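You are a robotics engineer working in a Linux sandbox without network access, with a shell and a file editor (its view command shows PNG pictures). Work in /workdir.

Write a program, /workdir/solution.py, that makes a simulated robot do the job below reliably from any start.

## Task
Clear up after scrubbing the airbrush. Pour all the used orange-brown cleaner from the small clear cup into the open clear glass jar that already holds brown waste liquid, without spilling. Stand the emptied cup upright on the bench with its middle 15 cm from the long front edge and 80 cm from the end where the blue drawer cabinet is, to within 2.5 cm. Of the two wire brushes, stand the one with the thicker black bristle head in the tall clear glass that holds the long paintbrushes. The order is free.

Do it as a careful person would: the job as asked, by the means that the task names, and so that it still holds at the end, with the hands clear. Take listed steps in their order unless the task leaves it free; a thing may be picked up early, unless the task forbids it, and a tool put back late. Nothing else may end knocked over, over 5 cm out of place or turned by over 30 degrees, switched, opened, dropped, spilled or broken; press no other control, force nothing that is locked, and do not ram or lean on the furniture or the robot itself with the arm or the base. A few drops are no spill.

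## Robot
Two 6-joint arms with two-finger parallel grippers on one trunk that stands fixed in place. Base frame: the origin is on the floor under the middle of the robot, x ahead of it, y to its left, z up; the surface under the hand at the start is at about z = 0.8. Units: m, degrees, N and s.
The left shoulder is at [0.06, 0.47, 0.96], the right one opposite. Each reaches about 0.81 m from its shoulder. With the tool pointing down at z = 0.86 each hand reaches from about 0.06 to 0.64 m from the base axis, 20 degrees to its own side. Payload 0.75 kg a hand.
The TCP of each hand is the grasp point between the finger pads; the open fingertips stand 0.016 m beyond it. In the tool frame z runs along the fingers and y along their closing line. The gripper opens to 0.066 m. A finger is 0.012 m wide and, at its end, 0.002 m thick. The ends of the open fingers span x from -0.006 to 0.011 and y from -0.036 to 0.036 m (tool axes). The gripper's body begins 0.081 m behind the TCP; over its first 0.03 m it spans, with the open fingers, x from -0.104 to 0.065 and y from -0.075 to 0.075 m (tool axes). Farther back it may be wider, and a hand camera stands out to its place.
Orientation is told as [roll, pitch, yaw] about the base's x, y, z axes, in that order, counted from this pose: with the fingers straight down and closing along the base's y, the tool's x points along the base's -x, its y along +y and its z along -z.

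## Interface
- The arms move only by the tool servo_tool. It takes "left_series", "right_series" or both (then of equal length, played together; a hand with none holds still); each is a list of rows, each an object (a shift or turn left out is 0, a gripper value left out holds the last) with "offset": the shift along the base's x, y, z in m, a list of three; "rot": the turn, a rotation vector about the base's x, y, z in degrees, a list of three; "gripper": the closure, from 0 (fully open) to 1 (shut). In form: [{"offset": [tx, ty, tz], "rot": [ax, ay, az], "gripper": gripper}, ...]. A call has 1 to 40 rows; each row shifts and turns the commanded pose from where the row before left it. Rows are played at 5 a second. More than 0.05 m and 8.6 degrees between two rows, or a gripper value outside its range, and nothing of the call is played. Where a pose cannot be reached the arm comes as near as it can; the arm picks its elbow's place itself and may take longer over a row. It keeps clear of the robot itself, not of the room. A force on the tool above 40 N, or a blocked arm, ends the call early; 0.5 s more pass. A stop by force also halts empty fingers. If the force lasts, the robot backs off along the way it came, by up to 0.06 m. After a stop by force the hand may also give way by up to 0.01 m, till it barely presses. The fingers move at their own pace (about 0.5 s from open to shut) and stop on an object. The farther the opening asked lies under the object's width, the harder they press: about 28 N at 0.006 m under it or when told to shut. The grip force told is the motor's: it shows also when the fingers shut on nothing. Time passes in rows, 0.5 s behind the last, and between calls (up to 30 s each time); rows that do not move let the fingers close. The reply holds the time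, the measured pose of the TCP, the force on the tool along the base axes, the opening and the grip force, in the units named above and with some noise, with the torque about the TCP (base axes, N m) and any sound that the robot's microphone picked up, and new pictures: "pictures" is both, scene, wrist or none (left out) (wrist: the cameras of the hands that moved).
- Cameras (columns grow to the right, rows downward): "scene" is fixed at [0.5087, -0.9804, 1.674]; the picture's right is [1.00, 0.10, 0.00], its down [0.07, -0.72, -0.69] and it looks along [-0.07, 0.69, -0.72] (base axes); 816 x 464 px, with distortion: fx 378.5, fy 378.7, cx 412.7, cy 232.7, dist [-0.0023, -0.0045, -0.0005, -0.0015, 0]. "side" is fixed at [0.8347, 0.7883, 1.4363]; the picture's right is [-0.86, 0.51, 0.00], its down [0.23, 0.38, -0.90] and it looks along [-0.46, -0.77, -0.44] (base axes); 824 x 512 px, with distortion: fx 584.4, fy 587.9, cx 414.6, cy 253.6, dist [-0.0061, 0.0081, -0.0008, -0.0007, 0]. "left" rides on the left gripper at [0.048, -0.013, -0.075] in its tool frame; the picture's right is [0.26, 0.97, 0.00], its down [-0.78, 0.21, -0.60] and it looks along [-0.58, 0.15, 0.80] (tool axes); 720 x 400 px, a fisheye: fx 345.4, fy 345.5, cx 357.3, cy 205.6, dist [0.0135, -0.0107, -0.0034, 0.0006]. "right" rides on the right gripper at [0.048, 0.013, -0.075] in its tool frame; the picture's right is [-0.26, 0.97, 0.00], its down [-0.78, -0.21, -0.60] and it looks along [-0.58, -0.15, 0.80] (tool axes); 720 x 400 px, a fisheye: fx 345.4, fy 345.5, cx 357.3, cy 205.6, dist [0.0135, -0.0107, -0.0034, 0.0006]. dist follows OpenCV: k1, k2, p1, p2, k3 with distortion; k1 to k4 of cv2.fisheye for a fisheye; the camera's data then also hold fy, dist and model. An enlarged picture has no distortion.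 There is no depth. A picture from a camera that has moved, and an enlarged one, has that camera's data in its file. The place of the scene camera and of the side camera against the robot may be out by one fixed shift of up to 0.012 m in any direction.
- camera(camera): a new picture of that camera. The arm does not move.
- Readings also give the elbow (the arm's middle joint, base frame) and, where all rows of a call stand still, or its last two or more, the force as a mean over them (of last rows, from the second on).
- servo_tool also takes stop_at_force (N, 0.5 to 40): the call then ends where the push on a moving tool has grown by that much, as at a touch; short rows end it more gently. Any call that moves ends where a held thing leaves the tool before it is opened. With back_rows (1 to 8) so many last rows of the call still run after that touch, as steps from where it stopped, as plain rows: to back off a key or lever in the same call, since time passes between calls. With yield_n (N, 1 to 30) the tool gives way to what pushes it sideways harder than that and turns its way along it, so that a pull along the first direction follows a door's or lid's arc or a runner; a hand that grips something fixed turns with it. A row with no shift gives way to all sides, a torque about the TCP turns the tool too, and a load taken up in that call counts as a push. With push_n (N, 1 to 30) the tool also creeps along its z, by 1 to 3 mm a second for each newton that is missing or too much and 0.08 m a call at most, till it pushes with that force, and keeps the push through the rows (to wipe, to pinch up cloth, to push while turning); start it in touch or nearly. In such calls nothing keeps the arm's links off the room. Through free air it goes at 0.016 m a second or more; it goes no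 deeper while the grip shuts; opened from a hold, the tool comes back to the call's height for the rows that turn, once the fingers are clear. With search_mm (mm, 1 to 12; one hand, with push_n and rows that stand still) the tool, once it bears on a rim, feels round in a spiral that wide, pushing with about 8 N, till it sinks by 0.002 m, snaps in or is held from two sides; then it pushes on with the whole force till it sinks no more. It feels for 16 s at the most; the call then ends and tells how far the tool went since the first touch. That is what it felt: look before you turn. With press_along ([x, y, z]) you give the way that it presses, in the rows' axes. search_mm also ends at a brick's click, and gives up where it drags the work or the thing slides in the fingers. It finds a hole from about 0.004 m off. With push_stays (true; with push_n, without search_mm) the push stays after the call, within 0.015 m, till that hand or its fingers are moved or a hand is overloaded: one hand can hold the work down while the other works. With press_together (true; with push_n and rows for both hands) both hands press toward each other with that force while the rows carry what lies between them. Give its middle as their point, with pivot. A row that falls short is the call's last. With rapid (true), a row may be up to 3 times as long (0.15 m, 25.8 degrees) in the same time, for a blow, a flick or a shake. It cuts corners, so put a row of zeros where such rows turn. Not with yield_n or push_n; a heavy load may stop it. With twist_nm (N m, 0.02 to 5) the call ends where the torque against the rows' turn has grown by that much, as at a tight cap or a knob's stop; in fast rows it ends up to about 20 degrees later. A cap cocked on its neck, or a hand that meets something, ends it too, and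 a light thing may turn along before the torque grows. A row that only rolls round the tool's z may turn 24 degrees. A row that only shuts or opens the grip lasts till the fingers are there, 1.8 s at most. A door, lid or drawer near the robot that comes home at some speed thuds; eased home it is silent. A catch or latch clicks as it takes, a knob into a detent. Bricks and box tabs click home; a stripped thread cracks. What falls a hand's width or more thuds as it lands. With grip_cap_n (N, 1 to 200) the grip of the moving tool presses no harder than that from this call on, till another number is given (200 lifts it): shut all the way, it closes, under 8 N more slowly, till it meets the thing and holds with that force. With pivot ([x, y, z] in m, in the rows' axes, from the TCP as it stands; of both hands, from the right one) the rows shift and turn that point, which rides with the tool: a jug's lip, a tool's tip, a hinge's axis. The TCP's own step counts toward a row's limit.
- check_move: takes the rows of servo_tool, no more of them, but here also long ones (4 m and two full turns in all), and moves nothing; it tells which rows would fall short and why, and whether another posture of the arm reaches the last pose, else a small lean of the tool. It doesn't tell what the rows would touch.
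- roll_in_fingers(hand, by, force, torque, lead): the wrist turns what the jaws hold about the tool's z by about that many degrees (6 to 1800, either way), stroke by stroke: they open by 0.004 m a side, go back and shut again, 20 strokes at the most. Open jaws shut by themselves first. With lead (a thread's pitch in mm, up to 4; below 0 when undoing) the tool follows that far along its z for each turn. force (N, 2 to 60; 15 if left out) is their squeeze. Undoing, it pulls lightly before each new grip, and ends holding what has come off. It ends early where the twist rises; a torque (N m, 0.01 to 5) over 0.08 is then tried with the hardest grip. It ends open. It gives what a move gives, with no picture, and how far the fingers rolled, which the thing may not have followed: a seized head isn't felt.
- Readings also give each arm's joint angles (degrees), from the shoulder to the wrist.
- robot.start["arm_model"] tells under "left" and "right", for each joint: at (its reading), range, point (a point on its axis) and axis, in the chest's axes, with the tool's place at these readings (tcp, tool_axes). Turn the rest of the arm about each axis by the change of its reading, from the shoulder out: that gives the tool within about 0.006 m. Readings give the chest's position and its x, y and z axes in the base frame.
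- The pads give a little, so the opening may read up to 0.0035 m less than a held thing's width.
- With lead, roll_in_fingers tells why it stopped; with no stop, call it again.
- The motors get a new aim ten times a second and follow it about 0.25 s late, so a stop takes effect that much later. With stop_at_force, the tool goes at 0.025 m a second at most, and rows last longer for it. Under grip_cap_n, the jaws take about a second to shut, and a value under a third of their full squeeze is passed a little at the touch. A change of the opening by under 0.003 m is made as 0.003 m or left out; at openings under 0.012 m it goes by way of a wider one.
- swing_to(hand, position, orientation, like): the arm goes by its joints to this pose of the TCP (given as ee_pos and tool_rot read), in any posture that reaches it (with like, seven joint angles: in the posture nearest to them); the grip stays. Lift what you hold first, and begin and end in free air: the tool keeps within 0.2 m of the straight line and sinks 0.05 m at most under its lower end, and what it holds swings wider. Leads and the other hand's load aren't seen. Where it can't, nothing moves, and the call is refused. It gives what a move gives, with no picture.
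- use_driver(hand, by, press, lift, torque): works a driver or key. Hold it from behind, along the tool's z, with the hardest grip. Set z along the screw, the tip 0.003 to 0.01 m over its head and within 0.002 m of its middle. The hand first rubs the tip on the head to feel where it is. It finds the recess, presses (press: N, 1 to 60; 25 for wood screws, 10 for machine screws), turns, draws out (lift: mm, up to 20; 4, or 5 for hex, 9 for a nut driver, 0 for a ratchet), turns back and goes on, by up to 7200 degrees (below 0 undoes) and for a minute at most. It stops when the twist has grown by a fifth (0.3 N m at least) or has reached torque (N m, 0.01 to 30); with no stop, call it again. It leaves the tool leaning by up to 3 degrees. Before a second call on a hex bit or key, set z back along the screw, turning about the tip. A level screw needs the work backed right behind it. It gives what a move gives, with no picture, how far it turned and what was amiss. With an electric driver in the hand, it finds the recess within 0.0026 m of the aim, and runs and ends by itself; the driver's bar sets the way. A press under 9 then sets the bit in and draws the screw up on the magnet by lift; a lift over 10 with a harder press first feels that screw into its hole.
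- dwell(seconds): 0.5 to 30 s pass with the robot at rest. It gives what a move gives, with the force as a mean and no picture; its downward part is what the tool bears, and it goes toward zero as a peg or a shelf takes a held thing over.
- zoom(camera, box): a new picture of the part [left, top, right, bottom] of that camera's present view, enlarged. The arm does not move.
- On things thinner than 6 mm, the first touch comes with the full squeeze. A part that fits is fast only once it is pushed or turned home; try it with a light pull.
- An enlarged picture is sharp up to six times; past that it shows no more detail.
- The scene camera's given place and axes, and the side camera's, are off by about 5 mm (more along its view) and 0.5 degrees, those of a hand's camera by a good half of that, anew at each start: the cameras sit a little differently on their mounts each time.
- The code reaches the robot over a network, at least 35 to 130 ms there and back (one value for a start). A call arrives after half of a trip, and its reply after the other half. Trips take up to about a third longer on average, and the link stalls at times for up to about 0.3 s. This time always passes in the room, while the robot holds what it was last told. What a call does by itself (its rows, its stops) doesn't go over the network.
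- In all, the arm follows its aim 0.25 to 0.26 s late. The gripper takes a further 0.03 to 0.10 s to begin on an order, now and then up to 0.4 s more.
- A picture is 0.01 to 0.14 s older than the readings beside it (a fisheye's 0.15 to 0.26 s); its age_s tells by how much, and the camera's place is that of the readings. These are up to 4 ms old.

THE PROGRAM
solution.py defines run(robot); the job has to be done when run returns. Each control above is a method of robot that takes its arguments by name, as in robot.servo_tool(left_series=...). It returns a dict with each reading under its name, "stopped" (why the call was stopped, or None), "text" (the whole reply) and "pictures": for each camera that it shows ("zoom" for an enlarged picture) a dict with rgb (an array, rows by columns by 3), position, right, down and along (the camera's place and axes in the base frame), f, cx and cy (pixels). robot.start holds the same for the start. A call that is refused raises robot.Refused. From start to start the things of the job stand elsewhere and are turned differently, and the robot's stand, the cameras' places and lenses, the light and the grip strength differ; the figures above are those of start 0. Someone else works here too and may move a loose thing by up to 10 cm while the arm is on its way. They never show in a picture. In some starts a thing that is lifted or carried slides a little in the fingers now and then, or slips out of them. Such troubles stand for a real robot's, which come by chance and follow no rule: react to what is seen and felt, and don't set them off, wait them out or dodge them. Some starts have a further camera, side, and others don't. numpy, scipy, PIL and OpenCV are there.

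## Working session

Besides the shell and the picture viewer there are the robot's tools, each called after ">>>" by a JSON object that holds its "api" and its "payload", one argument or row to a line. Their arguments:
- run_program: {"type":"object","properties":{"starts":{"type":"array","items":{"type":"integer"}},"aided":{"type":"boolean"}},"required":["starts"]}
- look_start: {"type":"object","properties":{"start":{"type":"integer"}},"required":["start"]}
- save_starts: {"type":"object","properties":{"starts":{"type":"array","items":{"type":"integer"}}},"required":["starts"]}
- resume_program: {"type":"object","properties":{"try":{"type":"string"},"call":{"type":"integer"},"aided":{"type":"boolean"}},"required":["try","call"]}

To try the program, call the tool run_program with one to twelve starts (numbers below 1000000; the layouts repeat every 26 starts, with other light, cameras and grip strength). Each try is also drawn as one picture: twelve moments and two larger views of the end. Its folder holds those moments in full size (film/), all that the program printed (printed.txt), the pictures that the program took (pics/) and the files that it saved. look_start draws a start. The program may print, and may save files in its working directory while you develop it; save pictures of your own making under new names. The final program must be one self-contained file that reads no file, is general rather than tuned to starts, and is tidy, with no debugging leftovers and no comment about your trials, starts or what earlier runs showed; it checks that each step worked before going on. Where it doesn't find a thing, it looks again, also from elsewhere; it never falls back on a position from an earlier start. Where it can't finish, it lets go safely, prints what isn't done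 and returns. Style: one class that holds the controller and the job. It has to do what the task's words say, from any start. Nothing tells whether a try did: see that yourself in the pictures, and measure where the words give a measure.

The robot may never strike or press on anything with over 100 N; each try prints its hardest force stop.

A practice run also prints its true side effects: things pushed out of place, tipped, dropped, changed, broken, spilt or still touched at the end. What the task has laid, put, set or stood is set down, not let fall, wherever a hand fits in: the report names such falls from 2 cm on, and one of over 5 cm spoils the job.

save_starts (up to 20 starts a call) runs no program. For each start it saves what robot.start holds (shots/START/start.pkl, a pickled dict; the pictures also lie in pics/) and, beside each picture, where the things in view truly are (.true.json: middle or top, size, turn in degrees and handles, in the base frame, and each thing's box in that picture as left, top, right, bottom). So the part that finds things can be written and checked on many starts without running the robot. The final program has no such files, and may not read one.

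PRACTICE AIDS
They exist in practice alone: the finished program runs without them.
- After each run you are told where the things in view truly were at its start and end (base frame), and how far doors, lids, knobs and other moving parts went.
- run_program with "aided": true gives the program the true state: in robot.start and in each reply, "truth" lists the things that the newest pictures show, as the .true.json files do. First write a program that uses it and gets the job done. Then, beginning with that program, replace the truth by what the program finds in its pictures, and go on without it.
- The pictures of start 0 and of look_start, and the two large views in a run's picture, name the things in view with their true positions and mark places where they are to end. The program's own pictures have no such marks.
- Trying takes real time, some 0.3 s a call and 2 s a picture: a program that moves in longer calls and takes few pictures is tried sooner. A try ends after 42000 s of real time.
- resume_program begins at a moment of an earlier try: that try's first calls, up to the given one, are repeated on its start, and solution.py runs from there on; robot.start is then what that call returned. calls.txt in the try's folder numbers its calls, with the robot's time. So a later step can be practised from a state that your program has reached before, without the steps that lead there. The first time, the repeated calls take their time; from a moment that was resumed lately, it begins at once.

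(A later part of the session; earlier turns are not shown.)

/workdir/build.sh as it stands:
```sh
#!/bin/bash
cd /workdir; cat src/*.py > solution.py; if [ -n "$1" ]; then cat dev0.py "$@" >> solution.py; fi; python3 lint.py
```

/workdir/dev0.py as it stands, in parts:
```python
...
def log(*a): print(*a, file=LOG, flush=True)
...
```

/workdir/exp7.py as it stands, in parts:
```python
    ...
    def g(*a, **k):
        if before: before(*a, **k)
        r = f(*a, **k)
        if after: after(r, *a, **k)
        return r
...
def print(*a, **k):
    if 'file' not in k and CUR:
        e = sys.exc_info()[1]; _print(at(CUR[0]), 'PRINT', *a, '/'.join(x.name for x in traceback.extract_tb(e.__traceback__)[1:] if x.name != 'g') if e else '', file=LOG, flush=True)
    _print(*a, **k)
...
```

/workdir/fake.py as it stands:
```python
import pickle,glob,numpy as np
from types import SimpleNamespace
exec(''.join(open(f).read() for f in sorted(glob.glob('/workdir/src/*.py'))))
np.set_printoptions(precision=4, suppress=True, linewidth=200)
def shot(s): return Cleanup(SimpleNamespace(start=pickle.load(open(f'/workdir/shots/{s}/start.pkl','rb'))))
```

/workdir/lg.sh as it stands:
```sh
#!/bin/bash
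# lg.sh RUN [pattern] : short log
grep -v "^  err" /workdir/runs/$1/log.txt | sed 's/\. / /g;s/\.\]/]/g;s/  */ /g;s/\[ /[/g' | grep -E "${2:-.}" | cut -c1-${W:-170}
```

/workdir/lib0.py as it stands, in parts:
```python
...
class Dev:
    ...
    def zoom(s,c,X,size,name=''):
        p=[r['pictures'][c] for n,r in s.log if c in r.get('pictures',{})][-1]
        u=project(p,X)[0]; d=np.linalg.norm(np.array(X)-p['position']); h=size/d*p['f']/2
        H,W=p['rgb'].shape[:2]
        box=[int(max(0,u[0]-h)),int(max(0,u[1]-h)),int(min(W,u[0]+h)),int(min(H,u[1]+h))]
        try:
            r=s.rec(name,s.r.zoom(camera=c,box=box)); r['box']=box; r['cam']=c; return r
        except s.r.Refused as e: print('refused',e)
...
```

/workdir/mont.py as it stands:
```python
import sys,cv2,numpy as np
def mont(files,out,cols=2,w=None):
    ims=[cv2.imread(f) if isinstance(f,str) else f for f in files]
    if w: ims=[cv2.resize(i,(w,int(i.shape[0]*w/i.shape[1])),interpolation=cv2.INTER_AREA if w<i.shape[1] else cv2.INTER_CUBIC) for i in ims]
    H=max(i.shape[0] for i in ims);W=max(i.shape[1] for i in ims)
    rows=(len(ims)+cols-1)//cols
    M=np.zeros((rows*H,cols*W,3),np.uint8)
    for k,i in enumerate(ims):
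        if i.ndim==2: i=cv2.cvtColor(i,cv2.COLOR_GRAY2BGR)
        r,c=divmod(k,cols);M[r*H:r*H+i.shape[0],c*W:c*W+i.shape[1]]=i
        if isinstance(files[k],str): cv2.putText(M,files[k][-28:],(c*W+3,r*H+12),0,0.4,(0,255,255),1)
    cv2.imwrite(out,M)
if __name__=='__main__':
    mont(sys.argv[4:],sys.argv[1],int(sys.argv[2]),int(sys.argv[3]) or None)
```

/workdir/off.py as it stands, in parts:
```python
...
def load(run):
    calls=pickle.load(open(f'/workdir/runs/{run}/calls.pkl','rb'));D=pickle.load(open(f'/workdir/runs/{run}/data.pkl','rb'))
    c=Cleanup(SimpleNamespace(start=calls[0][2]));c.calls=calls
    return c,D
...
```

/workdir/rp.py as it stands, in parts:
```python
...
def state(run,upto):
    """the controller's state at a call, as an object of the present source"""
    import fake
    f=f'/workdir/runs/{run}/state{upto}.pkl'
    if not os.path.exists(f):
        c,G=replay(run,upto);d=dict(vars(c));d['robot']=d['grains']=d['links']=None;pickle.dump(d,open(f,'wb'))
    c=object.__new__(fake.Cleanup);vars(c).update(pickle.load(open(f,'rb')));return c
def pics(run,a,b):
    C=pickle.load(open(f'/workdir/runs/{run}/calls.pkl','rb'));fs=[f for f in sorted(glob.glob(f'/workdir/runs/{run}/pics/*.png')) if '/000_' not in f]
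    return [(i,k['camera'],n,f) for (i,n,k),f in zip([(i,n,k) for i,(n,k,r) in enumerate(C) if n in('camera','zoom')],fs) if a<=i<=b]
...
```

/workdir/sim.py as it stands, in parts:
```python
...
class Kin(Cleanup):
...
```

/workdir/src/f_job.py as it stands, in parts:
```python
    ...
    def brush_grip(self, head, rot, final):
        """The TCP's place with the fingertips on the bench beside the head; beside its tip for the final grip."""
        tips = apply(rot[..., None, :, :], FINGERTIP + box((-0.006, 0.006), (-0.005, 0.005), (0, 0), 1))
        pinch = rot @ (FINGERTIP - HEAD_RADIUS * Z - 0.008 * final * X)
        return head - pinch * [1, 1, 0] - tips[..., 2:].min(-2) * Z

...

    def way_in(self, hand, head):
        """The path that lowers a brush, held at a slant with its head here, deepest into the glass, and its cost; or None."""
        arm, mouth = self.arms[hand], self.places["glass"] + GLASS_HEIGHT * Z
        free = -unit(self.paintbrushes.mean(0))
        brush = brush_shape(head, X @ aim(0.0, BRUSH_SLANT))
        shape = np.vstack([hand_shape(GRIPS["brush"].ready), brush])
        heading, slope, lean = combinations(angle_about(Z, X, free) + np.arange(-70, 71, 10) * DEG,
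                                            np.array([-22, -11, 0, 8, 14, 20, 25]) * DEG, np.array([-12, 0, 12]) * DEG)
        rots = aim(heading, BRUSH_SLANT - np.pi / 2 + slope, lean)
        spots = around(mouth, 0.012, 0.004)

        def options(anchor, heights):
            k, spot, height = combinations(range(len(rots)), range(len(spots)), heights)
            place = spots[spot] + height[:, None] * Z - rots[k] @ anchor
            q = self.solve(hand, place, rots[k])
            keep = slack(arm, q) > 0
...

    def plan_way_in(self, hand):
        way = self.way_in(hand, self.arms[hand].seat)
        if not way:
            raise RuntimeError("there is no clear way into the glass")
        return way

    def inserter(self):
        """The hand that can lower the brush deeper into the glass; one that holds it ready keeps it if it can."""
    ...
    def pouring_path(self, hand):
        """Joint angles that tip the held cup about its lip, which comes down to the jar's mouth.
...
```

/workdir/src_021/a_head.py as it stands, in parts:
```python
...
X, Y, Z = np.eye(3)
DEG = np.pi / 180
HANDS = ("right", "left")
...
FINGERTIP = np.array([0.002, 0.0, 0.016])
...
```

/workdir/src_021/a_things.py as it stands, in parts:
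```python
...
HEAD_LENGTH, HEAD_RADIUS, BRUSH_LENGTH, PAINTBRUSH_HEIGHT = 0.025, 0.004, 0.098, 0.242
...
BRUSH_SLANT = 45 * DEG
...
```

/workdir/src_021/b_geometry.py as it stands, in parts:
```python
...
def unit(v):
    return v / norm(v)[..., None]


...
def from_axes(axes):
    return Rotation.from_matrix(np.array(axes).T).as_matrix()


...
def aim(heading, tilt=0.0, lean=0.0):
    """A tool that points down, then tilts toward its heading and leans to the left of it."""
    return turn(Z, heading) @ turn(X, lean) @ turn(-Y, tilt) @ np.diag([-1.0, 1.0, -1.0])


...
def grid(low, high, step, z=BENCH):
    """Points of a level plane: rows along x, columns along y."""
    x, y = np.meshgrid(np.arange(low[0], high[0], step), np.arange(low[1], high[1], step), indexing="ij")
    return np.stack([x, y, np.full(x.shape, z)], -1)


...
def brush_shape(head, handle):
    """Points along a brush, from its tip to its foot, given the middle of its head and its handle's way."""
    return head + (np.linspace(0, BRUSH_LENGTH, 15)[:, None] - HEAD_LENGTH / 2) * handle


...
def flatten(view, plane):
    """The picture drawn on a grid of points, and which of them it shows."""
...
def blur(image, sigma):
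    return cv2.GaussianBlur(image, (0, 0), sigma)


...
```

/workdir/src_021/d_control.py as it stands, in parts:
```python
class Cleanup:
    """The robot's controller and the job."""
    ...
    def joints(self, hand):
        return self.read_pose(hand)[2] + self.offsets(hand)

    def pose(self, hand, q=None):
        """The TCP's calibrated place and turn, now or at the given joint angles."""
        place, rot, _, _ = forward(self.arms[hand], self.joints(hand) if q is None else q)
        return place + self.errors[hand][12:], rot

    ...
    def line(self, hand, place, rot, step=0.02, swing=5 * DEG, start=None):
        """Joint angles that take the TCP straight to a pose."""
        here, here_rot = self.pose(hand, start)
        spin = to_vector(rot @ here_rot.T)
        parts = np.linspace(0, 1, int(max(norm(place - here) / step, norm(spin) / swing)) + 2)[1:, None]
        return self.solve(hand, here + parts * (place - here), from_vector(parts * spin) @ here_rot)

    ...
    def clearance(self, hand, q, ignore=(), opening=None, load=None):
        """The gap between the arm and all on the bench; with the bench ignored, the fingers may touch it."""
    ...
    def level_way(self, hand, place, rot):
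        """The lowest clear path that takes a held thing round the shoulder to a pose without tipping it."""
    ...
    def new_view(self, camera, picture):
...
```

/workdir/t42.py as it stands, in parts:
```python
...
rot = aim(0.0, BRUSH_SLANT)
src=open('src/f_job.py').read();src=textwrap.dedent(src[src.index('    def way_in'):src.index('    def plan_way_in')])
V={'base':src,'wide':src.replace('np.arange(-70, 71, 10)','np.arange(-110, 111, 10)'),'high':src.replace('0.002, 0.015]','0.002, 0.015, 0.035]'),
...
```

View /workdir/v/b.png

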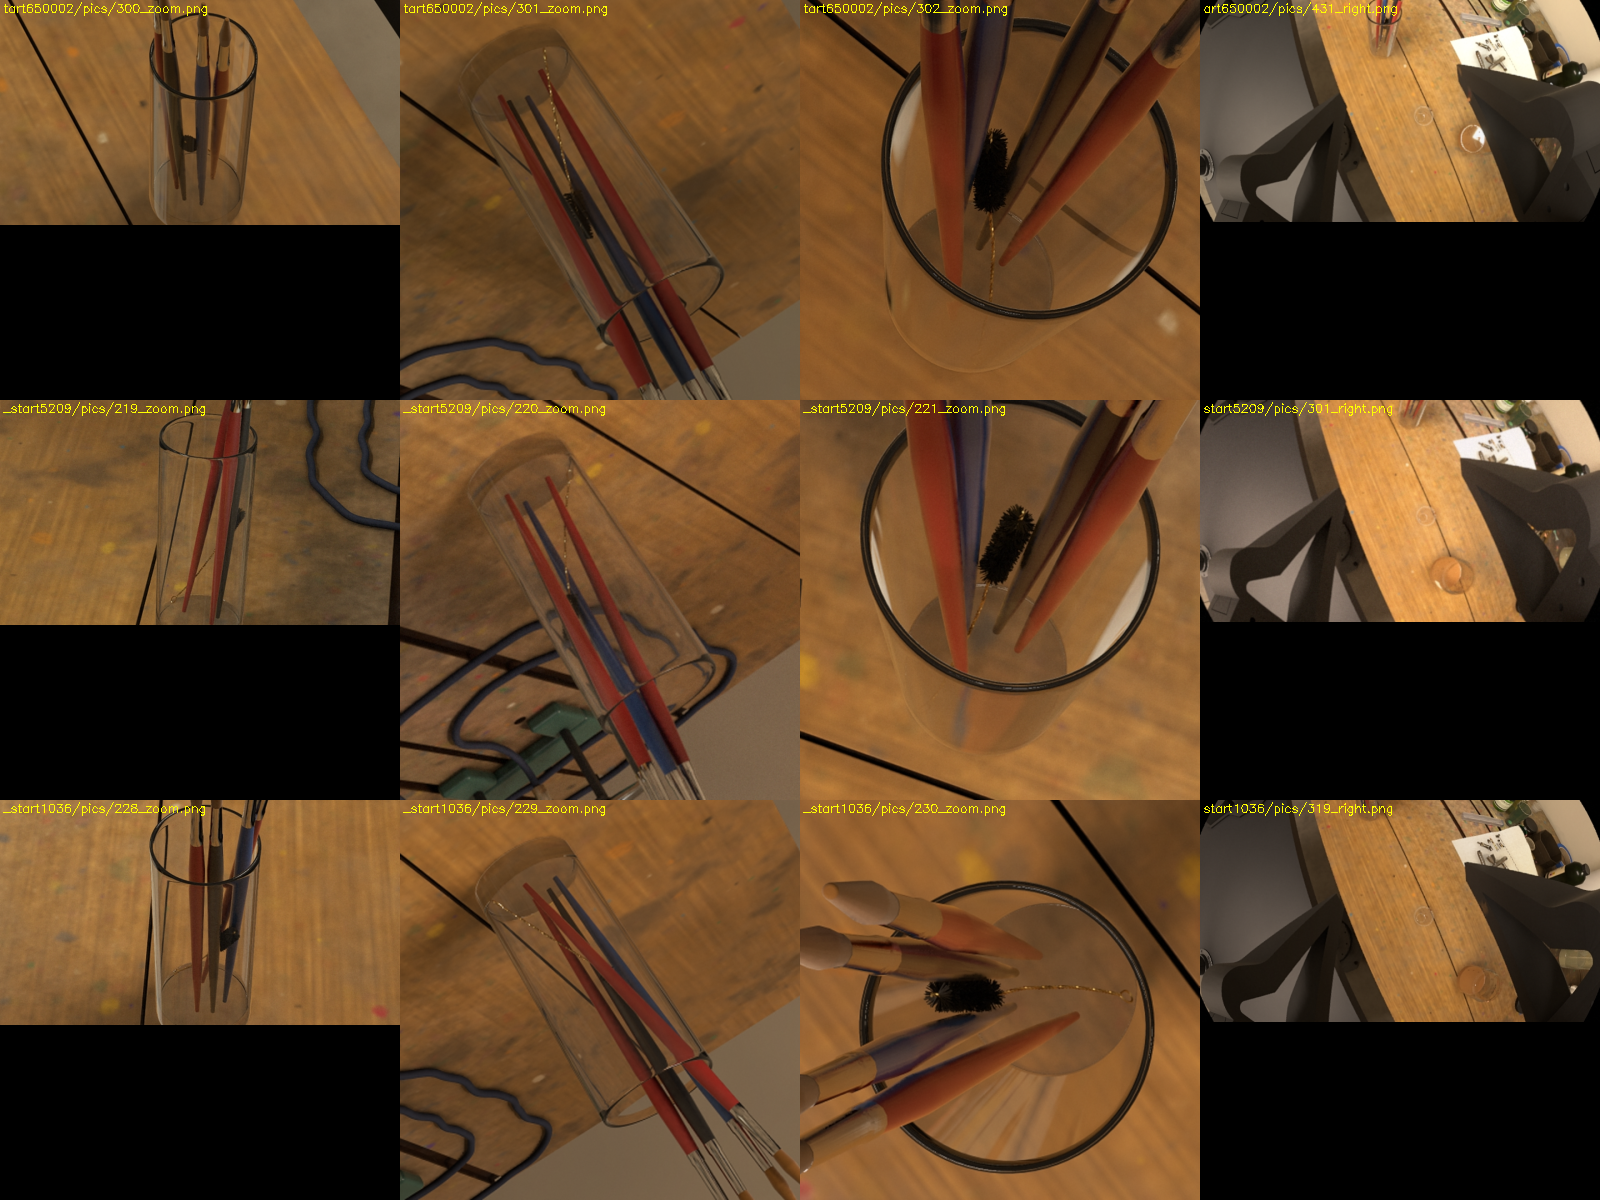

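>>> {"api": "run_program", "payload": {
  "starts": [650002,5209],
  "aided": true
}}

```text
start 650002: the program ran to its end; ended at 577 s after 404 calls; force stops 0; side effects: none; picture: runs/025_start650002/film.png
truly, at the start (base frame, m): small plastic cup middle [0.667, -0.102, 0.816], turned -90.0 degrees; waste jar middle [0.484, -0.194, 0.847], turned 26.0 degrees; front bench strip top [0.38, -0.1, 0.8], turned -90.0 degrees; big cleaning brush middle [0.412, 0.0, 0.804], turned -90.0 degrees; tall glass middle [0.369, 0.095, 0.875], turned -36.0 degrees; art brush middle [0.367, 0.115, 0.924], turned 58.0 degrees; art brush middle [0.389, 0.088, 0.926], turned -18.0 degrees; art brush middle [0.379, 0.114, 0.926], turned 62.0 degrees; art brush middle [0.39, 0.1, 0.926], turned 14.0 degrees
truly, at the end (base frame, m): small plastic cup middle [0.389, -0.099, 0.816], turned -101.0 degrees; waste jar middle [0.484, -0.194, 0.847], turned 26.0 degrees; front bench strip top [0.38, -0.1, 0.8], turned -90.0 degrees; tall glass middle [0.369, 0.095, 0.875], turned -36.0 degrees; art brush middle [0.367, 0.115, 0.924], turned 58.0 degrees; art brush middle [0.379, 0.114, 0.926], turned 62.0 degrees; art brush middle [0.39, 0.1, 0.926], turned 14.0 degrees; art brush middle [0.389, 0.088, 0.926], turned -18.0 degrees; waste jar cap middle [0.58, -0.44, 0.806], turned -90.0 degrees; spray trigger middle [0.675, 0.5, 0.897], slid to -0.0 (shut 0.0, open 0.003); whole airbrush middle [0.665, 0.5, 0.877], turned -90.0 degrees
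truly, parts that move: pliers handle turns from 0 (shut) to 28 (open) degrees: -0 at the start, -0 to -0 on the way, -0 at the end; turntable plate turns from 0 (shut) to 360 (open) degrees: 0 at the start, 0 to 0 on the way, 0 at the end; spray trigger slides from 0 (shut) to 3 (open) mm: -0 at the start, -0 to -0 on the way, -0 at the end; regulator knob turns from 0 (shut) to 280 (open) degrees: 0 at the start, 0 to 0 on the way, 0 at the end; compressor power key slides from 0 (shut) to 2 (open) mm: -0 at the start, -0 to -0 on the way, -0 at the end; soft side of the wash bottle slides from 0 (shut) to 5 (open) mm: -0 at the start, -0 to -0 on the way, -0 at the end
Trouble: the brush has slid in the fingers.
Trouble: the jar is no longer where it was.
The job is done.

start 5209: the program ran to its end; ended at 433 s after 279 calls; force stops 0; side effects: none; picture: runs/025_start5209/film.png
truly, at the start (base frame, m): small plastic cup middle [0.667, -0.102, 0.816], turned -90.0 degrees; waste jar middle [0.388, -0.234, 0.847], turned -41.0 degrees; front bench strip top [0.38, -0.1, 0.8], turned -90.0 degrees; big cleaning brush middle [0.412, 0.0, 0.804], turned -90.0 degrees; tall glass middle [0.459, 0.151, 0.875], turned -61.0 degrees; art brush middle [0.465, 0.17, 0.924], turned 33.0 degrees; spray trigger middle [0.675, 0.5, 0.897], slid to -0.0 (shut 0.0, open 0.003); art brush middle [0.477, 0.164, 0.926], turned 37.0 degrees; whole airbrush middle [0.665, 0.5, 0.877], turned -90.0 degrees; art brush middle [0.48, 0.147, 0.926], turned -11.0 degrees; art brush middle [0.474, 0.137, 0.926], turned -43.0 degrees; air hose middle [0.645, 0.497, 0.813]; airbrush stand middle [0.675, 0.51, 0.846], turned -90.0 degrees
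truly, at the end (base frame, m): small plastic cup middle [0.388, -0.098, 0.816], turned -135.0 degrees; waste jar middle [0.388, -0.234, 0.847], turned -41.0 degrees; front bench strip top [0.38, -0.1, 0.8], turned -90.0 degrees; big cleaning brush middle [0.461, 0.152, 0.856], turned 146.0 degrees; tall glass middle [0.459, 0.151, 0.875], turned -61.0 degrees; art brush middle [0.465, 0.17, 0.924], turned 33.0 degrees; art brush middle [0.477, 0.164, 0.926], turned 37.0 degrees; art brush middle [0.48, 0.147, 0.926], turned -11.0 degrees; art brush middle [0.474, 0.136, 0.926], turned -43.0 degrees; waste jar cap middle [0.58, -0.44, 0.806], turned -90.0 degrees; spray trigger middle [0.675, 0.5, 0.897], slid to -0.0 (shut 0.0, open 0.003)
truly, parts that move: spray trigger slides from 0 (shut) to 3 (open) mm: -0 at the start, -0 to -0 on the way, -0 at the end; turntable plate turns from 0 (shut) to 360 (open) degrees: 0 at the start, 0 to 0 on the way, 0 at the end; regulator knob turns from 0 (shut) to 280 (open) degrees: 0 at the start, 0 to 0 on the way, 0 at the end; compressor power key slides from 0 (shut) to 2 (open) mm: -0 at the start, -0 to -0 on the way, -0 at the end; pliers handle turns from 0 (shut) to 28 (open) degrees: -0 at the start, -0 to -0 on the way, -0 at the end; soft side of the wash bottle slides from 0 (shut) to 5 (open) mm: -0 at the start, -0 to -0 on the way, -0 at the end
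The job is done.
```

```bash
cd /workdir && ./build.sh; W=200 ./lg.sh 025_start650002 'PRINT|bristles|seized|release|STOP|TEXT|examine jar|likely jar|cup in'; grep err runs/025_start650002/log.txt
```

```text
[58 t91] likely jar 18 [4 9] 0.74 | 18 [102 -235] 0.37 | 18 [311 334] 0.30 | 18 [-183 308] 0.26 | 18 [143 612] 0.25
[62 t91] examine jar None [4 9] -> [2 8] : sc [3 10] 0.71 | ri [4 8] 0.71 | le [-0 7] 0.42 | si [3 9] 0.67
[82 t91] examine jar None [2 8] -> [3 8] : sc [3 10] 0.71 | ri [4 8] 0.71 | le [0 6] 0.40 | si [3 10] 0.67
[112 t196] bristles 13.8 [36 -8 4] tilt 90 z [0.801, 0.809] w 0.0073
[113 t198] seized right brush [36 -8 4] tilt 89 z [0.838, 0.848] w 0.0073
[123 t226] release right [39 9 5] tilt 90 z [0.802, 0.812] w 0.0073
[160 t275] bristles 5.4 [-21 -6 43] tilt 90 z [0.8, 0.808] w 0.0076
[161 t278] seized left brush [-22 -7 43] tilt 90 z [0.835, 0.844] w 0.0073
[176 t292] bristles 0.0 [-21 9 42] tilt 170 z [0.978, 1.075] w 0.0073
[178 t295] bristles 0.0 [-21 8 41] tilt 170 z [1.002, 1.1] w 0.0073
[179 t296] PRINT Trouble: the brush has slid in the fingers stand_brush/insert_brush/see_brush_in_hand
[187 t300] examine jar None [2 8] -> [4 10] : sc [3 10] 0.71 | ri [4 11] 0.62 | si [3 10] 0.66
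[192 t316] release left [-18 6 40] tilt 90 z [0.8, 0.809] w 0.0073
[222 t346] bristles 0.0 [-22 8 45] tilt 90 z [0.8, 0.808] w 0.0076
[223 t348] seized left brush [-22 8 45] tilt 90 z [0.832, 0.841] w 0.0076
[239 t364] bristles 1.3 [-25 7 45] tilt 170 z [0.965, 1.063] w 0.0076
[245 t370] bristles 0.0 [-25 7 44] tilt 168 z [0.964, 1.062] w 0.0076
[252 t381] release left [-23 8 44] tilt 180 z [0.866, 0.964] w 0.0076
[271 t400] examine jar None [2 8] -> [3 8] : sc [3 10] 0.72 | ri [5 11] 0.59 | le [4 3] 0.69 | si [3 9] 0.67
[303 t437] seized right cup [16 -7 9] tilt 0 z [0.837, 0.869] w 0.0373
[304 t437] cup in hand [3 1 3 41 -0] 0.55 floor 0.12 [16 -7 9] tilt 0 z [0.837, 0.869] w 0.0373
[310 t440] examine jar right [2 8] -> [4 9] : sc [4 10] 0.69 | le [6 5] 0.31 | si [4 9] 0.57
[315 t450] cup in hand [1 -0 5 40 -1] 0.50 floor 0.18 [16 8 10] tilt 2 z [0.904, 0.936] w 0.037
[319 t450] examine jar right [21 14] -> None : sc [5 5] 0.24 | ri [12 4] 0.21 | le [30 31] 0.12 | si [5 -2] 0.17
[319 t450] PRINT Trouble: the jar is no longer where it was empty_cup/confirm
[343 t494] likely jar 5 [3 8] 0.59 | 5 [62 -36] 0.21 | 5 [-26 -62] 0.22 | 5 [-101 100] 0.18 | 5 [9 26] 0.27
[347 t494] examine jar None [3 8] -> [3 9] : sc [3 9] 0.68 | ri [4 10] 0.27 | le [8 3] 0.34 | si [4 9] 0.65
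[354 t500] examine jar right [3 9] -> [3 9] : sc [3 9] 0.69 | ri [4 10] 0.28 | le [7 5] 0.34 | si [4 9] 0.64
[359 t508] cup in hand [2 -0 4 41 1] 0.51 floor 0.16 [16 9 10] tilt 3 z [0.914, 0.948] w 0.037
[363 t508] examine jar right [3 9] -> [2 9] : sc [3 9] 0.67 | ri [2 9] 0.52 | le [6 5] 0.33 | si [3 9] 0.65
[369 t512] examine jar right [2 9] -> [3 10] : sc [4 17] 0.60 | ri [2 10] 0.61 | le [6 3] 0.33 | si [2 8] 0.64
[375 t527] cup in hand [3 0 2 42 1] 0.66 floor 0.81 [17 8 10] tilt 3 z [0.923, 0.957] w 0.037
[381 t539] cup in hand [3 -0 4 42 1] 0.67 floor 0.87 [17 -7 10] tilt 2 z [0.814, 0.847] w 0.037
[387 t547] release right [16 -7 11] tilt 1 z [0.8, 0.832] w 0.037
[404 t576] PRINT The job is done 
  err right [-0.8  0.4 -0.3  4.9 -1.8 -2.  -0.1 -0.  -0.1] [ 2.7 -0.1 -2.9 -0.9 -1.9 -0.2]
  err left [ 0.5  0.1 -0.3 -3.6  2.7  2.   0.2 -0.  -0.1] [-2.3 -1.9  1.5  1.1  1.5 -2.1]
```

```bash
cd /workdir && export OMP_NUM_THREADS=1 && python3 rp.py 025_start650002 315 319 && cat > t43.py <<'E'
from fake import *
import rp
np.set_printoptions(suppress=True,linewidth=200)
c=rp.state('025_start650002',310);h='right'
place, rot = c.pose(h, c.pouring_path(h)[0]);P=c.level_way(h,place+.015*Z,rot)
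print('jar',c.places['jar'],'start',c.pose(h)[0],(c.joints(h)/DEG).round(),c.arms[h].lag/DEG)
for q in P: print(c.pose(h,q)[0].round(3),(q/DEG).round(),round(c.clearance(h,q)*1e3),round(c.clearance(h,q,['bench'])*1e3))
C=pickle.load(open('runs/025_start650002/calls.pkl','rb'))
for i in range(311,315):
    n,k,r=C[i]
    if n in('servo_tool','dwell'): c.reading=r;print(i,n,len(k.get('right_series',[])),c.pose(h)[0].round(3),(c.joints(h)/DEG).round(1),r['right_wrist_force'])
E
python3 t43.py
```

```text
[(315, 'right', 'zoom'), (316, 'scene', 'zoom'), (317, 'right', 'zoom'), (318, 'left', 'zoom'), (319, 'side', 'zoom')]
Trouble: the brush has slid in the fingers.
jar [ 0.4878 -0.1845  0.8   ] start [ 0.6672 -0.0902  0.8731] [33. 58. 42. -3. 37.  4.] [ 0.124  -1.1823  0.3    -0.15   -0.2     0.15  ]
[ 0.667 -0.09   0.873] [33. 58. 42. -3. 37.  3.] 10 47
[ 0.666 -0.091  0.876] [32. 57. 43.  3. 37. -4.] 13 50
[ 0.664 -0.092  0.879] [ 31.  56.  43.   8.  37. -12.] 16 49
[ 0.663 -0.093  0.883] [ 30.  56.  43.  13.  39. -19.] 19 47
[ 0.661 -0.094  0.886] [ 29.  56.  43.  17.  41. -26.] 22 46
[ 0.659 -0.095  0.889] [ 28.  56.  42.  21.  43. -32.] 25 46
[ 0.656 -0.097  0.892] [ 27.  56.  41.  25.  45. -38.] 28 46
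[ 0.653 -0.098  0.895] [ 27.  57.  40.  28.  48. -43.] 31 48
[ 0.65  -0.1    0.898] [ 26.  57.  39.  30.  51. -47.] 34 47
[ 0.646 -0.103  0.901] [ 25.  57.  37.  32.  55. -52.] 38 48
[ 0.641 -0.105  0.904] [ 24.  58.  36.  34.  58. -56.] 40 40
[ 0.636 -0.108  0.907] [ 24.  58.  35.  35.  61. -59.] 41 41
[ 0.631 -0.112  0.911] [ 23.  58.  34.  37.  65. -63.] 44 44
[ 0.624 -0.116  0.914] [ 22.  58.  33.  38.  68. -66.] 46 46
[ 0.618 -0.12   0.917] [ 22.  58.  32.  39.  71. -69.] 43 43
[ 0.61  -0.124  0.92 ] [ 21.  58.  32.  40.  74. -72.] 40 40
[ 0.602 -0.129  0.923] [ 21.  58.  32.  41.  77. -76.] 38 38
[ 0.593 -0.135  0.926] [ 20.  57.  33.  41.  80. -79.] 36 36
[ 0.584 -0.14   0.929] [ 20.  56.  34.  42.  83. -82.] 33 33
[ 0.575 -0.146  0.932] [ 20.  55.  35.  42.  85. -86.] 31 31
[ 0.564 -0.153  0.935] [ 19.  54.  37.  42.  88. -89.] 26 26
[ 0.554 -0.159  0.939] [ 19.  52.  39.  42.  90. -92.] 21 21
[ 0.543 -0.166  0.942] [ 19.  51.  41.  42.  92. -96.] 12 12
[ 0.532 -0.173  0.945] [ 19.  49.  44.  41.  94. -99.] 15 15
[ 0.52  -0.18   0.948] [  19.   48.   46.   41.   96. -103.] 18 18
[ 0.509 -0.187  0.951] [  19.   46.   48.   40.   98. -106.] 21 21
[ 0.497 -0.194  0.954] [  19.   45.   51.   39.  100. -110.] 24 24
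[ 0.497 -0.194  0.954] [  19.   45.   51.   39.  100. -110.] 24 24
311 servo_tool 15 [ 0.627 -0.116  0.923] [ 21.8  60.4  27.5  39.4  71.3 -63.6] [-31.6, -12.3, -2.6]
312 servo_tool 15 [ 0.499 -0.197  0.937] [  18.2   46.9   50.    39.   100.3 -109.7] [28.1, 10.4, -0.9]
313 dwell 0 [ 0.499 -0.197  0.937] [  18.2   46.8   50.2   39.   100.2 -109.7] [27.1, 9.5, -2.4]
```

View /workdir/v/a.png

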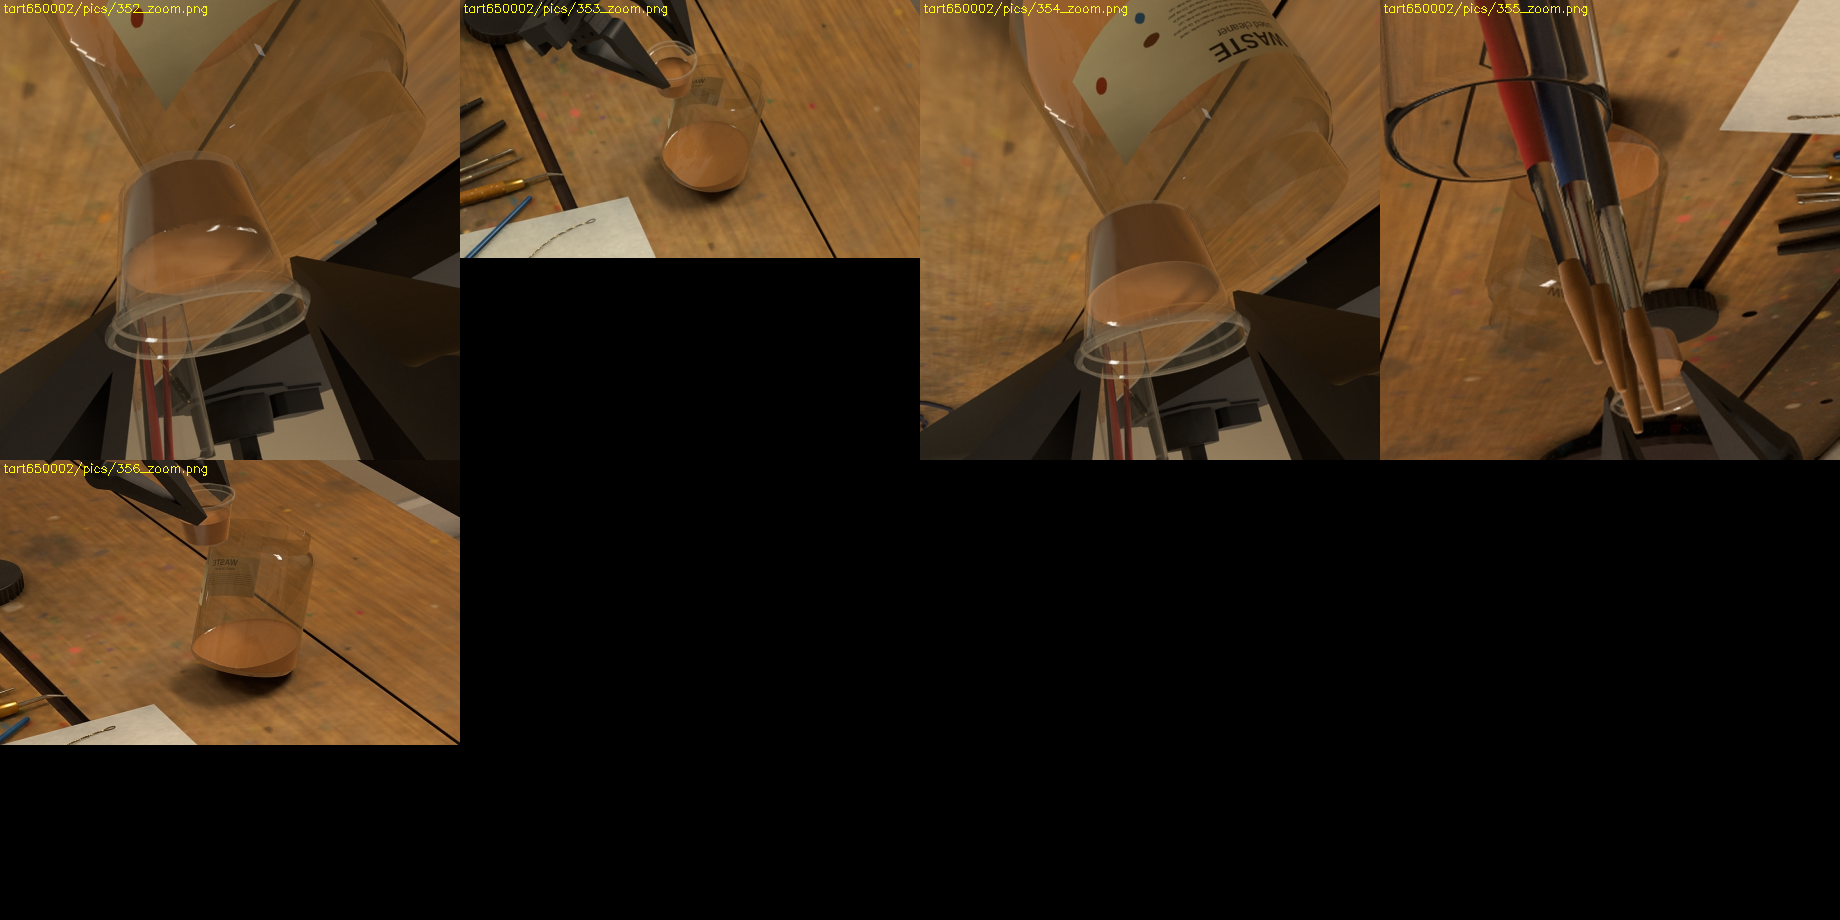

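```bash
cd /workdir && export OMP_NUM_THREADS=1 && cat > t44.py <<'E'
from sim import *
rot = aim(0.0, BRUSH_SLANT)
seen={12:'P',15:'P',17:'P',22:'P',18:'P',2:'P',9:'P',14:'free',6:'side',8:'free',4:'free',20:'side',24:'side',19:'?'}
for s in map(int,sys.argv[1:]) if sys.argv[1:] else seen:
    c=Kin(s);h=c.inserter();head = (HEAD_RADIUS * Z - c.brush_grip(np.zeros(3), rot, True)) @ rot
    w=c.way_in(h,head);p,R=c.pose(h,w.down[-1]);B=p+brush_shape(head,X@rot)@R.T-c.places['glass'];f=-unit(c.paintbrushes.mean(0));F=np.array([f,np.cross(Z,f)]).T
    print(s,h[0],'tip',(B[0]@F*1e3).round(),'foot',(B[-1]@F*1e3).round(),'fall',round(B[-1,2]*100-1.3,1),seen.get(s,''))
E
python3 t44.py; python3 - <<'E'
import rp
from mont import mont
P=[p for p in rp.pics('025_start650002',0,260) if p[0] in(160,176,178,222,239,245)];mont([p[3] for p in P],'v/a.png',6,300)
E
```

```text
12 l tip [-6. -2.] foot [18.  2.] fall 4.6 P
15 l tip [-6. -1.] foot [18. -1.] fall 4.6 P
17 l tip [-6. -3.] foot [18.  1.] fall 4.6 P
22 l tip [-7. -1.] foot [ 6. -1.] fall 4.4 P
18 l tip [4. 1.] foot [15. 10.] fall 5.1 P
2 r tip [-7. -1.] foot [7. 1.] fall 4.4 P
9 l tip [-6.  1.] foot [18.  1.] fall 4.6 P
14 l tip [-7. -0.] foot [ 7. -0.] fall 4.4 free
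6 r tip [-0. -0.] foot [-0. -0.] fall 5.1 side
8 l tip [-7. -1.] foot [ 6. -1.] fall 4.4 free
4 l tip [-6.  9.] foot [  5. -20.] fall 5.5 free
20 l tip [-7. -1.] foot [6. 2.] fall 4.5 side
24 r tip [-0. -0.] foot [-0. -0.] fall 5.0 side
19 r tip [-6. -3.] foot [18.  1.] fall 4.6 ?
```

View /workdir/v/a.png

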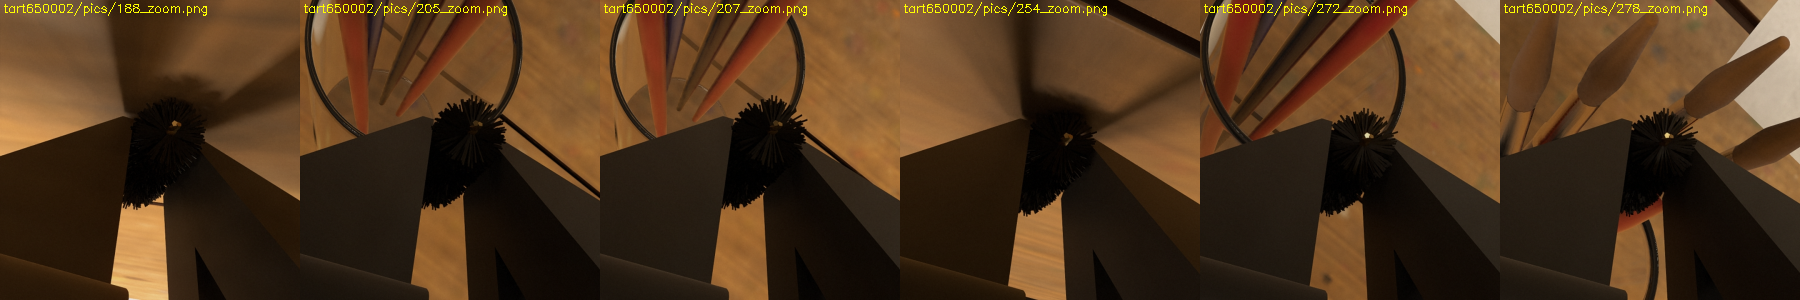

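```bash
cd /workdir && export OMP_NUM_THREADS=1 && cat > t45.py <<'E'
from fake import *
import json,os
# all bristle close-ups: hand zooms with the camera at its known place in the tool
def views(run):
    s={h:json.load(open(f'{run}/pics/000_{h}.json')) for h in HANDS};out=[]
    for f in sorted(glob.glob(run+'/pics/*zoom.json')):
        j=json.load(open(f))
        if not 1500<j['f']<3500: continue
        for h,sg in (('left',1),('right',-1)):
            R=from_axes([[.26*sg,.97,0],[-.78,.21*sg,-.6],[-.58,.15*sg,.8]])
            v=Record(place=np.array([.048,-.013*sg,-.075]),rot=R,dist=None,fisheye=False,focal=np.array([j['f']]*2),centre=np.array([j['cx'],j['cy']]),free=None)
            out.append((f,j['f'],j['cx'],j['cy']));break
    return out
import rp
for run in sorted(glob.glob('runs/*/calls.pkl')):
    run=run.split('/')[1]
    if run<'017' or run[:3] in('019','020'): continue
    C=pickle.load(open(f'runs/{run}/calls.pkl','rb'));c=Cleanup(SimpleNamespace(start=C[0][2]))
    ks=[int(l.split()[0][1:]) for l in open(f'runs/{run}/log.txt') if 'bristles' in l and l[0]=='['];o=[]
    for i,cam,n,f in rp.pics(run,0,999):
        if i in ks:
            c.reading=[r for n,k,r in C[:i] if n in('servo_tool','dwell')][-1]
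            view=c.new_view(cam,{**C[i][2]['pictures']['zoom'],'rgb':cv2.imread(f)[...,::-1]})
            place, rot = c.pose(cam);plane = place + (FINGERTIP + grid((-0.016, -0.01), (0.016, 0.01), 0.0001, 0)) @ rot.T
            level = blur(flatten(view, plane)[0].max(-1), 2);m=np.median(level[:160, 85:115], 1);lo,hi=np.percentile(level,[3,90])
            o.append(f"{'*' if place[2]<.83 else ''}{lo:.0f}/{hi:.0f}:"+','.join(str(int((m<t).sum())) for t in(.15*hi,lo+.12*(hi-lo),lo+.2*(hi-lo))))
    print(run[:3],run[9:],*o)
E
python3 t45.py; cat > t46.py <<'E'
import textwrap
from sim import *
rot = aim(0.0, BRUSH_SLANT)
src=open('src/f_job.py').read();src=textwrap.dedent(src[src.index('    def way_in'):src.index('    def plan_way_in')])
for s in (9,12,22,18):
  c=Kin(s);h='left';head = (HEAD_RADIUS * Z - c.brush_grip(np.zeros(3), rot, True)) @ rot;o=[]
  for sl in (-11,-7,-4,0,4,8):
    G=dict(globals());exec(src.replace('[-22, -11, 0, 8, 14, 20, 25]',f'[-22,{sl}]'),G);w=G['way_in'](c,h,head)
    if not w: o.append('--');continue
    p,R=c.pose(h,w.down[-1]);B=p+brush_shape(head,X@rot)@R.T-c.places['glass'];f=-unit(c.paintbrushes.mean(0));F=np.array([f,np.cross(Z,f)]).T
    o.append(f"{sl}: {(B[0]@F*1e3).round()} {(B[-1]@F*1e3).round()} {B[-1,2]*100-1.3:.1f}")
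  print(s,*o,sep=' | ')
E
python3 t46.py
```

```text
017 45 *5/235:48,48,49 *3/202:77,76,78 11/165:74,79,82 7/149:78,79,80 7/144:78,79,80 5/146:81,81,83 *4/196:74,73,75 8/161:73,75,76 7/147:76,76,78
017 46 *5/238:0,0,0 *5/220:73,72,74 3/174:58,58,59 4/180:60,59,63 4/181:61,59,63 3/168:59,58,60 *6/200:57,57,62 4/176:57,57,58 3/175:56,55,58
018 102 *3/142:134,133,137 *5/251:25,24,27 *11/136:88,129,133 *7/255:27,27,29 6/236:55,55,57 5/193:51,51,53
018 73 *7/123:101,135,147 *3/164:84,82,86 2/167:91,85,92 2/152:38,30,59
018 75 *2/130:157,154,160 *4/226:32,31,75 *1/130:123,121,125 *7/246:32,32,34 14/165:19,20,27 11/138:18,20,22
018 77 *3/164:160,160,160 *4/198:57,54,61 5/170:63,62,77 4/167:64,62,78
018 82 *3/141:103,103,104 *4/223:30,30,32 5/147:23,23,34 4/162:30,29,34
018 96 *2/143:160,160,160 *6/214:58,58,60
021 102 *3/145:134,134,139 *6/254:12,12,14 3/156:16,15,20 3/172:13,12,17
021 108 *3/135:103,100,112 *6/179:50,50,71 8/186:86,87,88 9/194:82,82,84
021 75 *2/129:149,144,153 *4/231:26,25,83 4/160:25,25,27 4/148:21,21,22
021 96 *3/148:160,160,160 *6/208:60,59,62 *6/188:21,21,24 7/189:63,63,68 9/221:65,66,77
025 5209 *3/162:105,94,130 *4/223:59,59,60 3/174:64,63,66 3/160:57,56,59
025 650002 *8/153:140,141,143 *3/213:0,0,160 2/136:0,0,0 2/150:0,0,0 *3/157:0,0,69 3/127:0,0,0 3/135:0,0,0
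9 | -11: [12. -8.] [-2.  4.] 6.5 | -7: [14.  4.] [ 5. 12.] 6.4 | -4: [15.  9.] [ 9. 12.] 6.4 | 0: [-4.  1.] [-4.  1.] 5.0 | 4: [-5. -3.] [ 1. -2.] 5.1 | 8: [-1. -1.] [12.  4.] 5.1
12 | -11: [15. -2.] [ 9. 16.] 6.5 | -7: [17. -5.] [13.  6.] 6.4 | -4: [17. -3.] [ 15. -10.] 6.4 | 0: [-3. -2.] [-3. -2.] 5.0 | 4: [-1.  0.] [6. 0.] 5.1 | 8: [-3. -6.] [10. -1.] 5.1
22 | -11: [15. -3.] [ 8. 15.] 6.5 | -7: [17.  1.] [13. 12.] 6.4 | -4: [17.  1.] [14.  7.] 6.4 | 0: [-0. -0.] [-0. -0.] 5.1 | 4: [-1.  0.] [ 6. -2.] 5.1 | 8: [-7. -1.] [ 6. -1.] 4.4
18 | -11: [10. 10.] [-4. -2.] 6.5 | -7: [ 6. 12.] [-2.  2.] 6.4 | -4: [4. 8.] [-1.  3.] 6.4 | 0: [-0.  0.] [-0.  0.] 5.1 | 4: [5. 1.] [10.  6.] 5.1 | 8: [4. 1.] [16.  8.] 5.1
```

```bash
cd /workdir && export OMP_NUM_THREADS=1 && cat > t47.py <<'E'
from fake import *
import rp
D=[]
for run in sorted(glob.glob('runs/*/calls.pkl')):
    run=run.split('/')[1]
    if run<'017' or run[:3] in('019','020'): continue
    C=pickle.load(open(f'runs/{run}/calls.pkl','rb'));c=Cleanup(SimpleNamespace(start=C[0][2]))
    ks=[int(l.split()[0][1:]) for l in open(f'runs/{run}/log.txt') if 'bristles' in l and l[0]=='['];G=[]
    for i,cam,n,f in rp.pics(run,0,999):
        if i in ks:
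            c.reading=[r for n,k,r in C[:i] if n in('servo_tool','dwell')][-1]
            view=c.new_view(cam,{**C[i][2]['pictures']['zoom'],'rgb':cv2.imread(f)[...,::-1]})
            place, rot = c.pose(cam);plane = place + (FINGERTIP + grid((-0.016, -0.01), (0.016, 0.01), 0.0001, 0)) @ rot.T
            if place[2]<.83: G.append([])
            G[-1].append((run,i,cam,flatten(view, plane)[0]))
    D+=[g for g in G if len(g)>1]
pickle.dump(D,open('v/bristles.pkl','wb'))
def show(x):
    im=cv2.resize((255*(x[3][::-1]/255)**.6).astype(np.uint8),None,fx=.65,fy=.65,interpolation=cv2.INTER_AREA);cv2.putText(im,x[0][9:]+x[2][0],(2,12),0,.4,(0,255,255));cv2.line(im,(65,190),(65,208),(0,255,0));return im
cv2.imwrite('v/a.png',np.hstack([np.vstack([show(x) for x in (g[0],g[1],g[-1])]) for g in D])[...,::-1])
E
python3 t47.py
```

```text
(no output)
```

View /workdir/v/a.png

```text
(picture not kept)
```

```bash
cd /workdir && export OMP_NUM_THREADS=1 && cat > t48.py <<'E'
from fake import *
D=pickle.load(open('v/bristles.pkl','rb'))
def end(im,s):
    level=blur(np.log(im.max(-1).astype(np.float32)+8),s)
    rise=(level[:-20]-level[20:])[:160].max(1)
    return rise.argmax(),rise.max()
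for g in D: print(g[0][0][9:],'  |  '.join(' '.join('%d(%.1f)'%end(x[3],s) for x in g) for s in (4,8)))
E
python3 t48.py
```

```text
45 70(2.3) 64(2.1) 72(2.0) 72(2.0) 69(2.0)  |  70(1.8) 65(1.6) 70(1.4) 70(1.4) 68(1.5)
45 71(2.4) 73(2.2) 68(2.2)  |  72(1.8) 71(1.7) 69(1.6)
46 73(2.4) 82(2.2) 87(1.9) 87(1.9) 92(1.8)  |  74(1.9) 83(1.7) 88(1.3) 88(1.3) 92(1.3)
46 116(2.1) 84(2.2) 92(2.0)  |  112(1.5) 85(1.7) 94(1.4)
102 111(2.0) 95(2.1) 97(2.0)  |  108(1.6) 91(1.7) 93(1.5)
73 94(2.1) 47(2.5) 52(2.4)  |  61(1.7) 47(1.9) 52(1.9)
75 111(1.9) 130(2.1) 141(1.4)  |  113(1.5) 126(1.6) 129(1.0)
77 78(2.4) 70(2.0) 70(2.2)  |  79(1.8) 71(1.5) 73(1.6)
82 115(2.5) 112(1.9) 118(2.0)  |  115(1.9) 111(1.3) 116(1.5)
102 112(2.2) 113(2.0) 114(1.9)  |  111(1.7) 111(1.6) 111(1.5)
108 53(2.5) 64(2.4) 88(2.5)  |  54(1.9) 62(1.8) 87(1.7)
75 112(2.4) 122(2.3) 127(2.4)  |  112(1.8) 121(1.8) 126(1.8)
96 60(2.5) 48(2.4) 47(2.3)  |  59(1.8) 48(1.7) 48(1.5)
5209 86(2.4) 75(2.6) 79(2.2)  |  87(1.8) 76(2.0) 81(1.7)
650002 97(2.3) 112(2.5) 110(2.6)  |  99(1.8) 113(1.9) 110(1.9)
650002 99(2.4) 122(2.2) 107(2.0)  |  103(1.7) 103(1.6) 104(1.5)
```

```bash
cd /workdir && export OMP_NUM_THREADS=1 && cat > t48.py <<'E'
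from fake import *
D=pickle.load(open('v/bristles.pkl','rb'))
def end(im,s,k):
    level=blur(np.log(im.max(-1).astype(np.float32)+8),s)
    rise=(level[:-20]-level[20:]).max(1)
    return np.argmax(rise>k*rise.max())
for g in D: print(g[0][0][9:],'  |  '.join(' '.join('%d'%end(x[3],s,k) for x in g) for s,k in ((6,.8),(8,.7),(8,.8),(12,.8))))
E
python3 t48.py
```

```text
45 62 59 64 64 61  |  60 57 62 62 59  |  62 58 64 64 61  |  61 58 62 62 60
45 65 64 63  |  63 62 60  |  65 64 62  |  64 63 62
46 68 76 81 81 85  |  65 74 76 76 76  |  67 76 80 79 79  |  66 76 76 76 76
46 76 78 86  |  73 76 82  |  75 78 85  |  74 77 82
102 100 83 85  |  98 81 83  |  100 83 85  |  100 83 86
73 54 40 45  |  51 38 43  |  53 40 45  |  53 39 44
75 105 119 123  |  103 117 13  |  105 119 122  |  105 118 120
77 72 64 66  |  70 62 64  |  72 64 66  |  71 63 65
82 109 100 106  |  106 97 103  |  108 100 106  |  108 100 105
102 104 103 99  |  101 101 97  |  103 103 99  |  102 103 99
108 47 53 61  |  45 51 58  |  47 53 60  |  47 53 61
75 105 114 119  |  103 112 117  |  105 114 119  |  105 113 118
96 52 42 42  |  50 39 40  |  52 41 42  |  51 39 40
5209 81 69 73  |  78 67 71  |  80 69 73  |  80 68 73
650002 91 106 103  |  89 104 101  |  91 106 103  |  91 105 103
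650002 94 95 95  |  93 93 94  |  95 95 96  |  95 95 96
```

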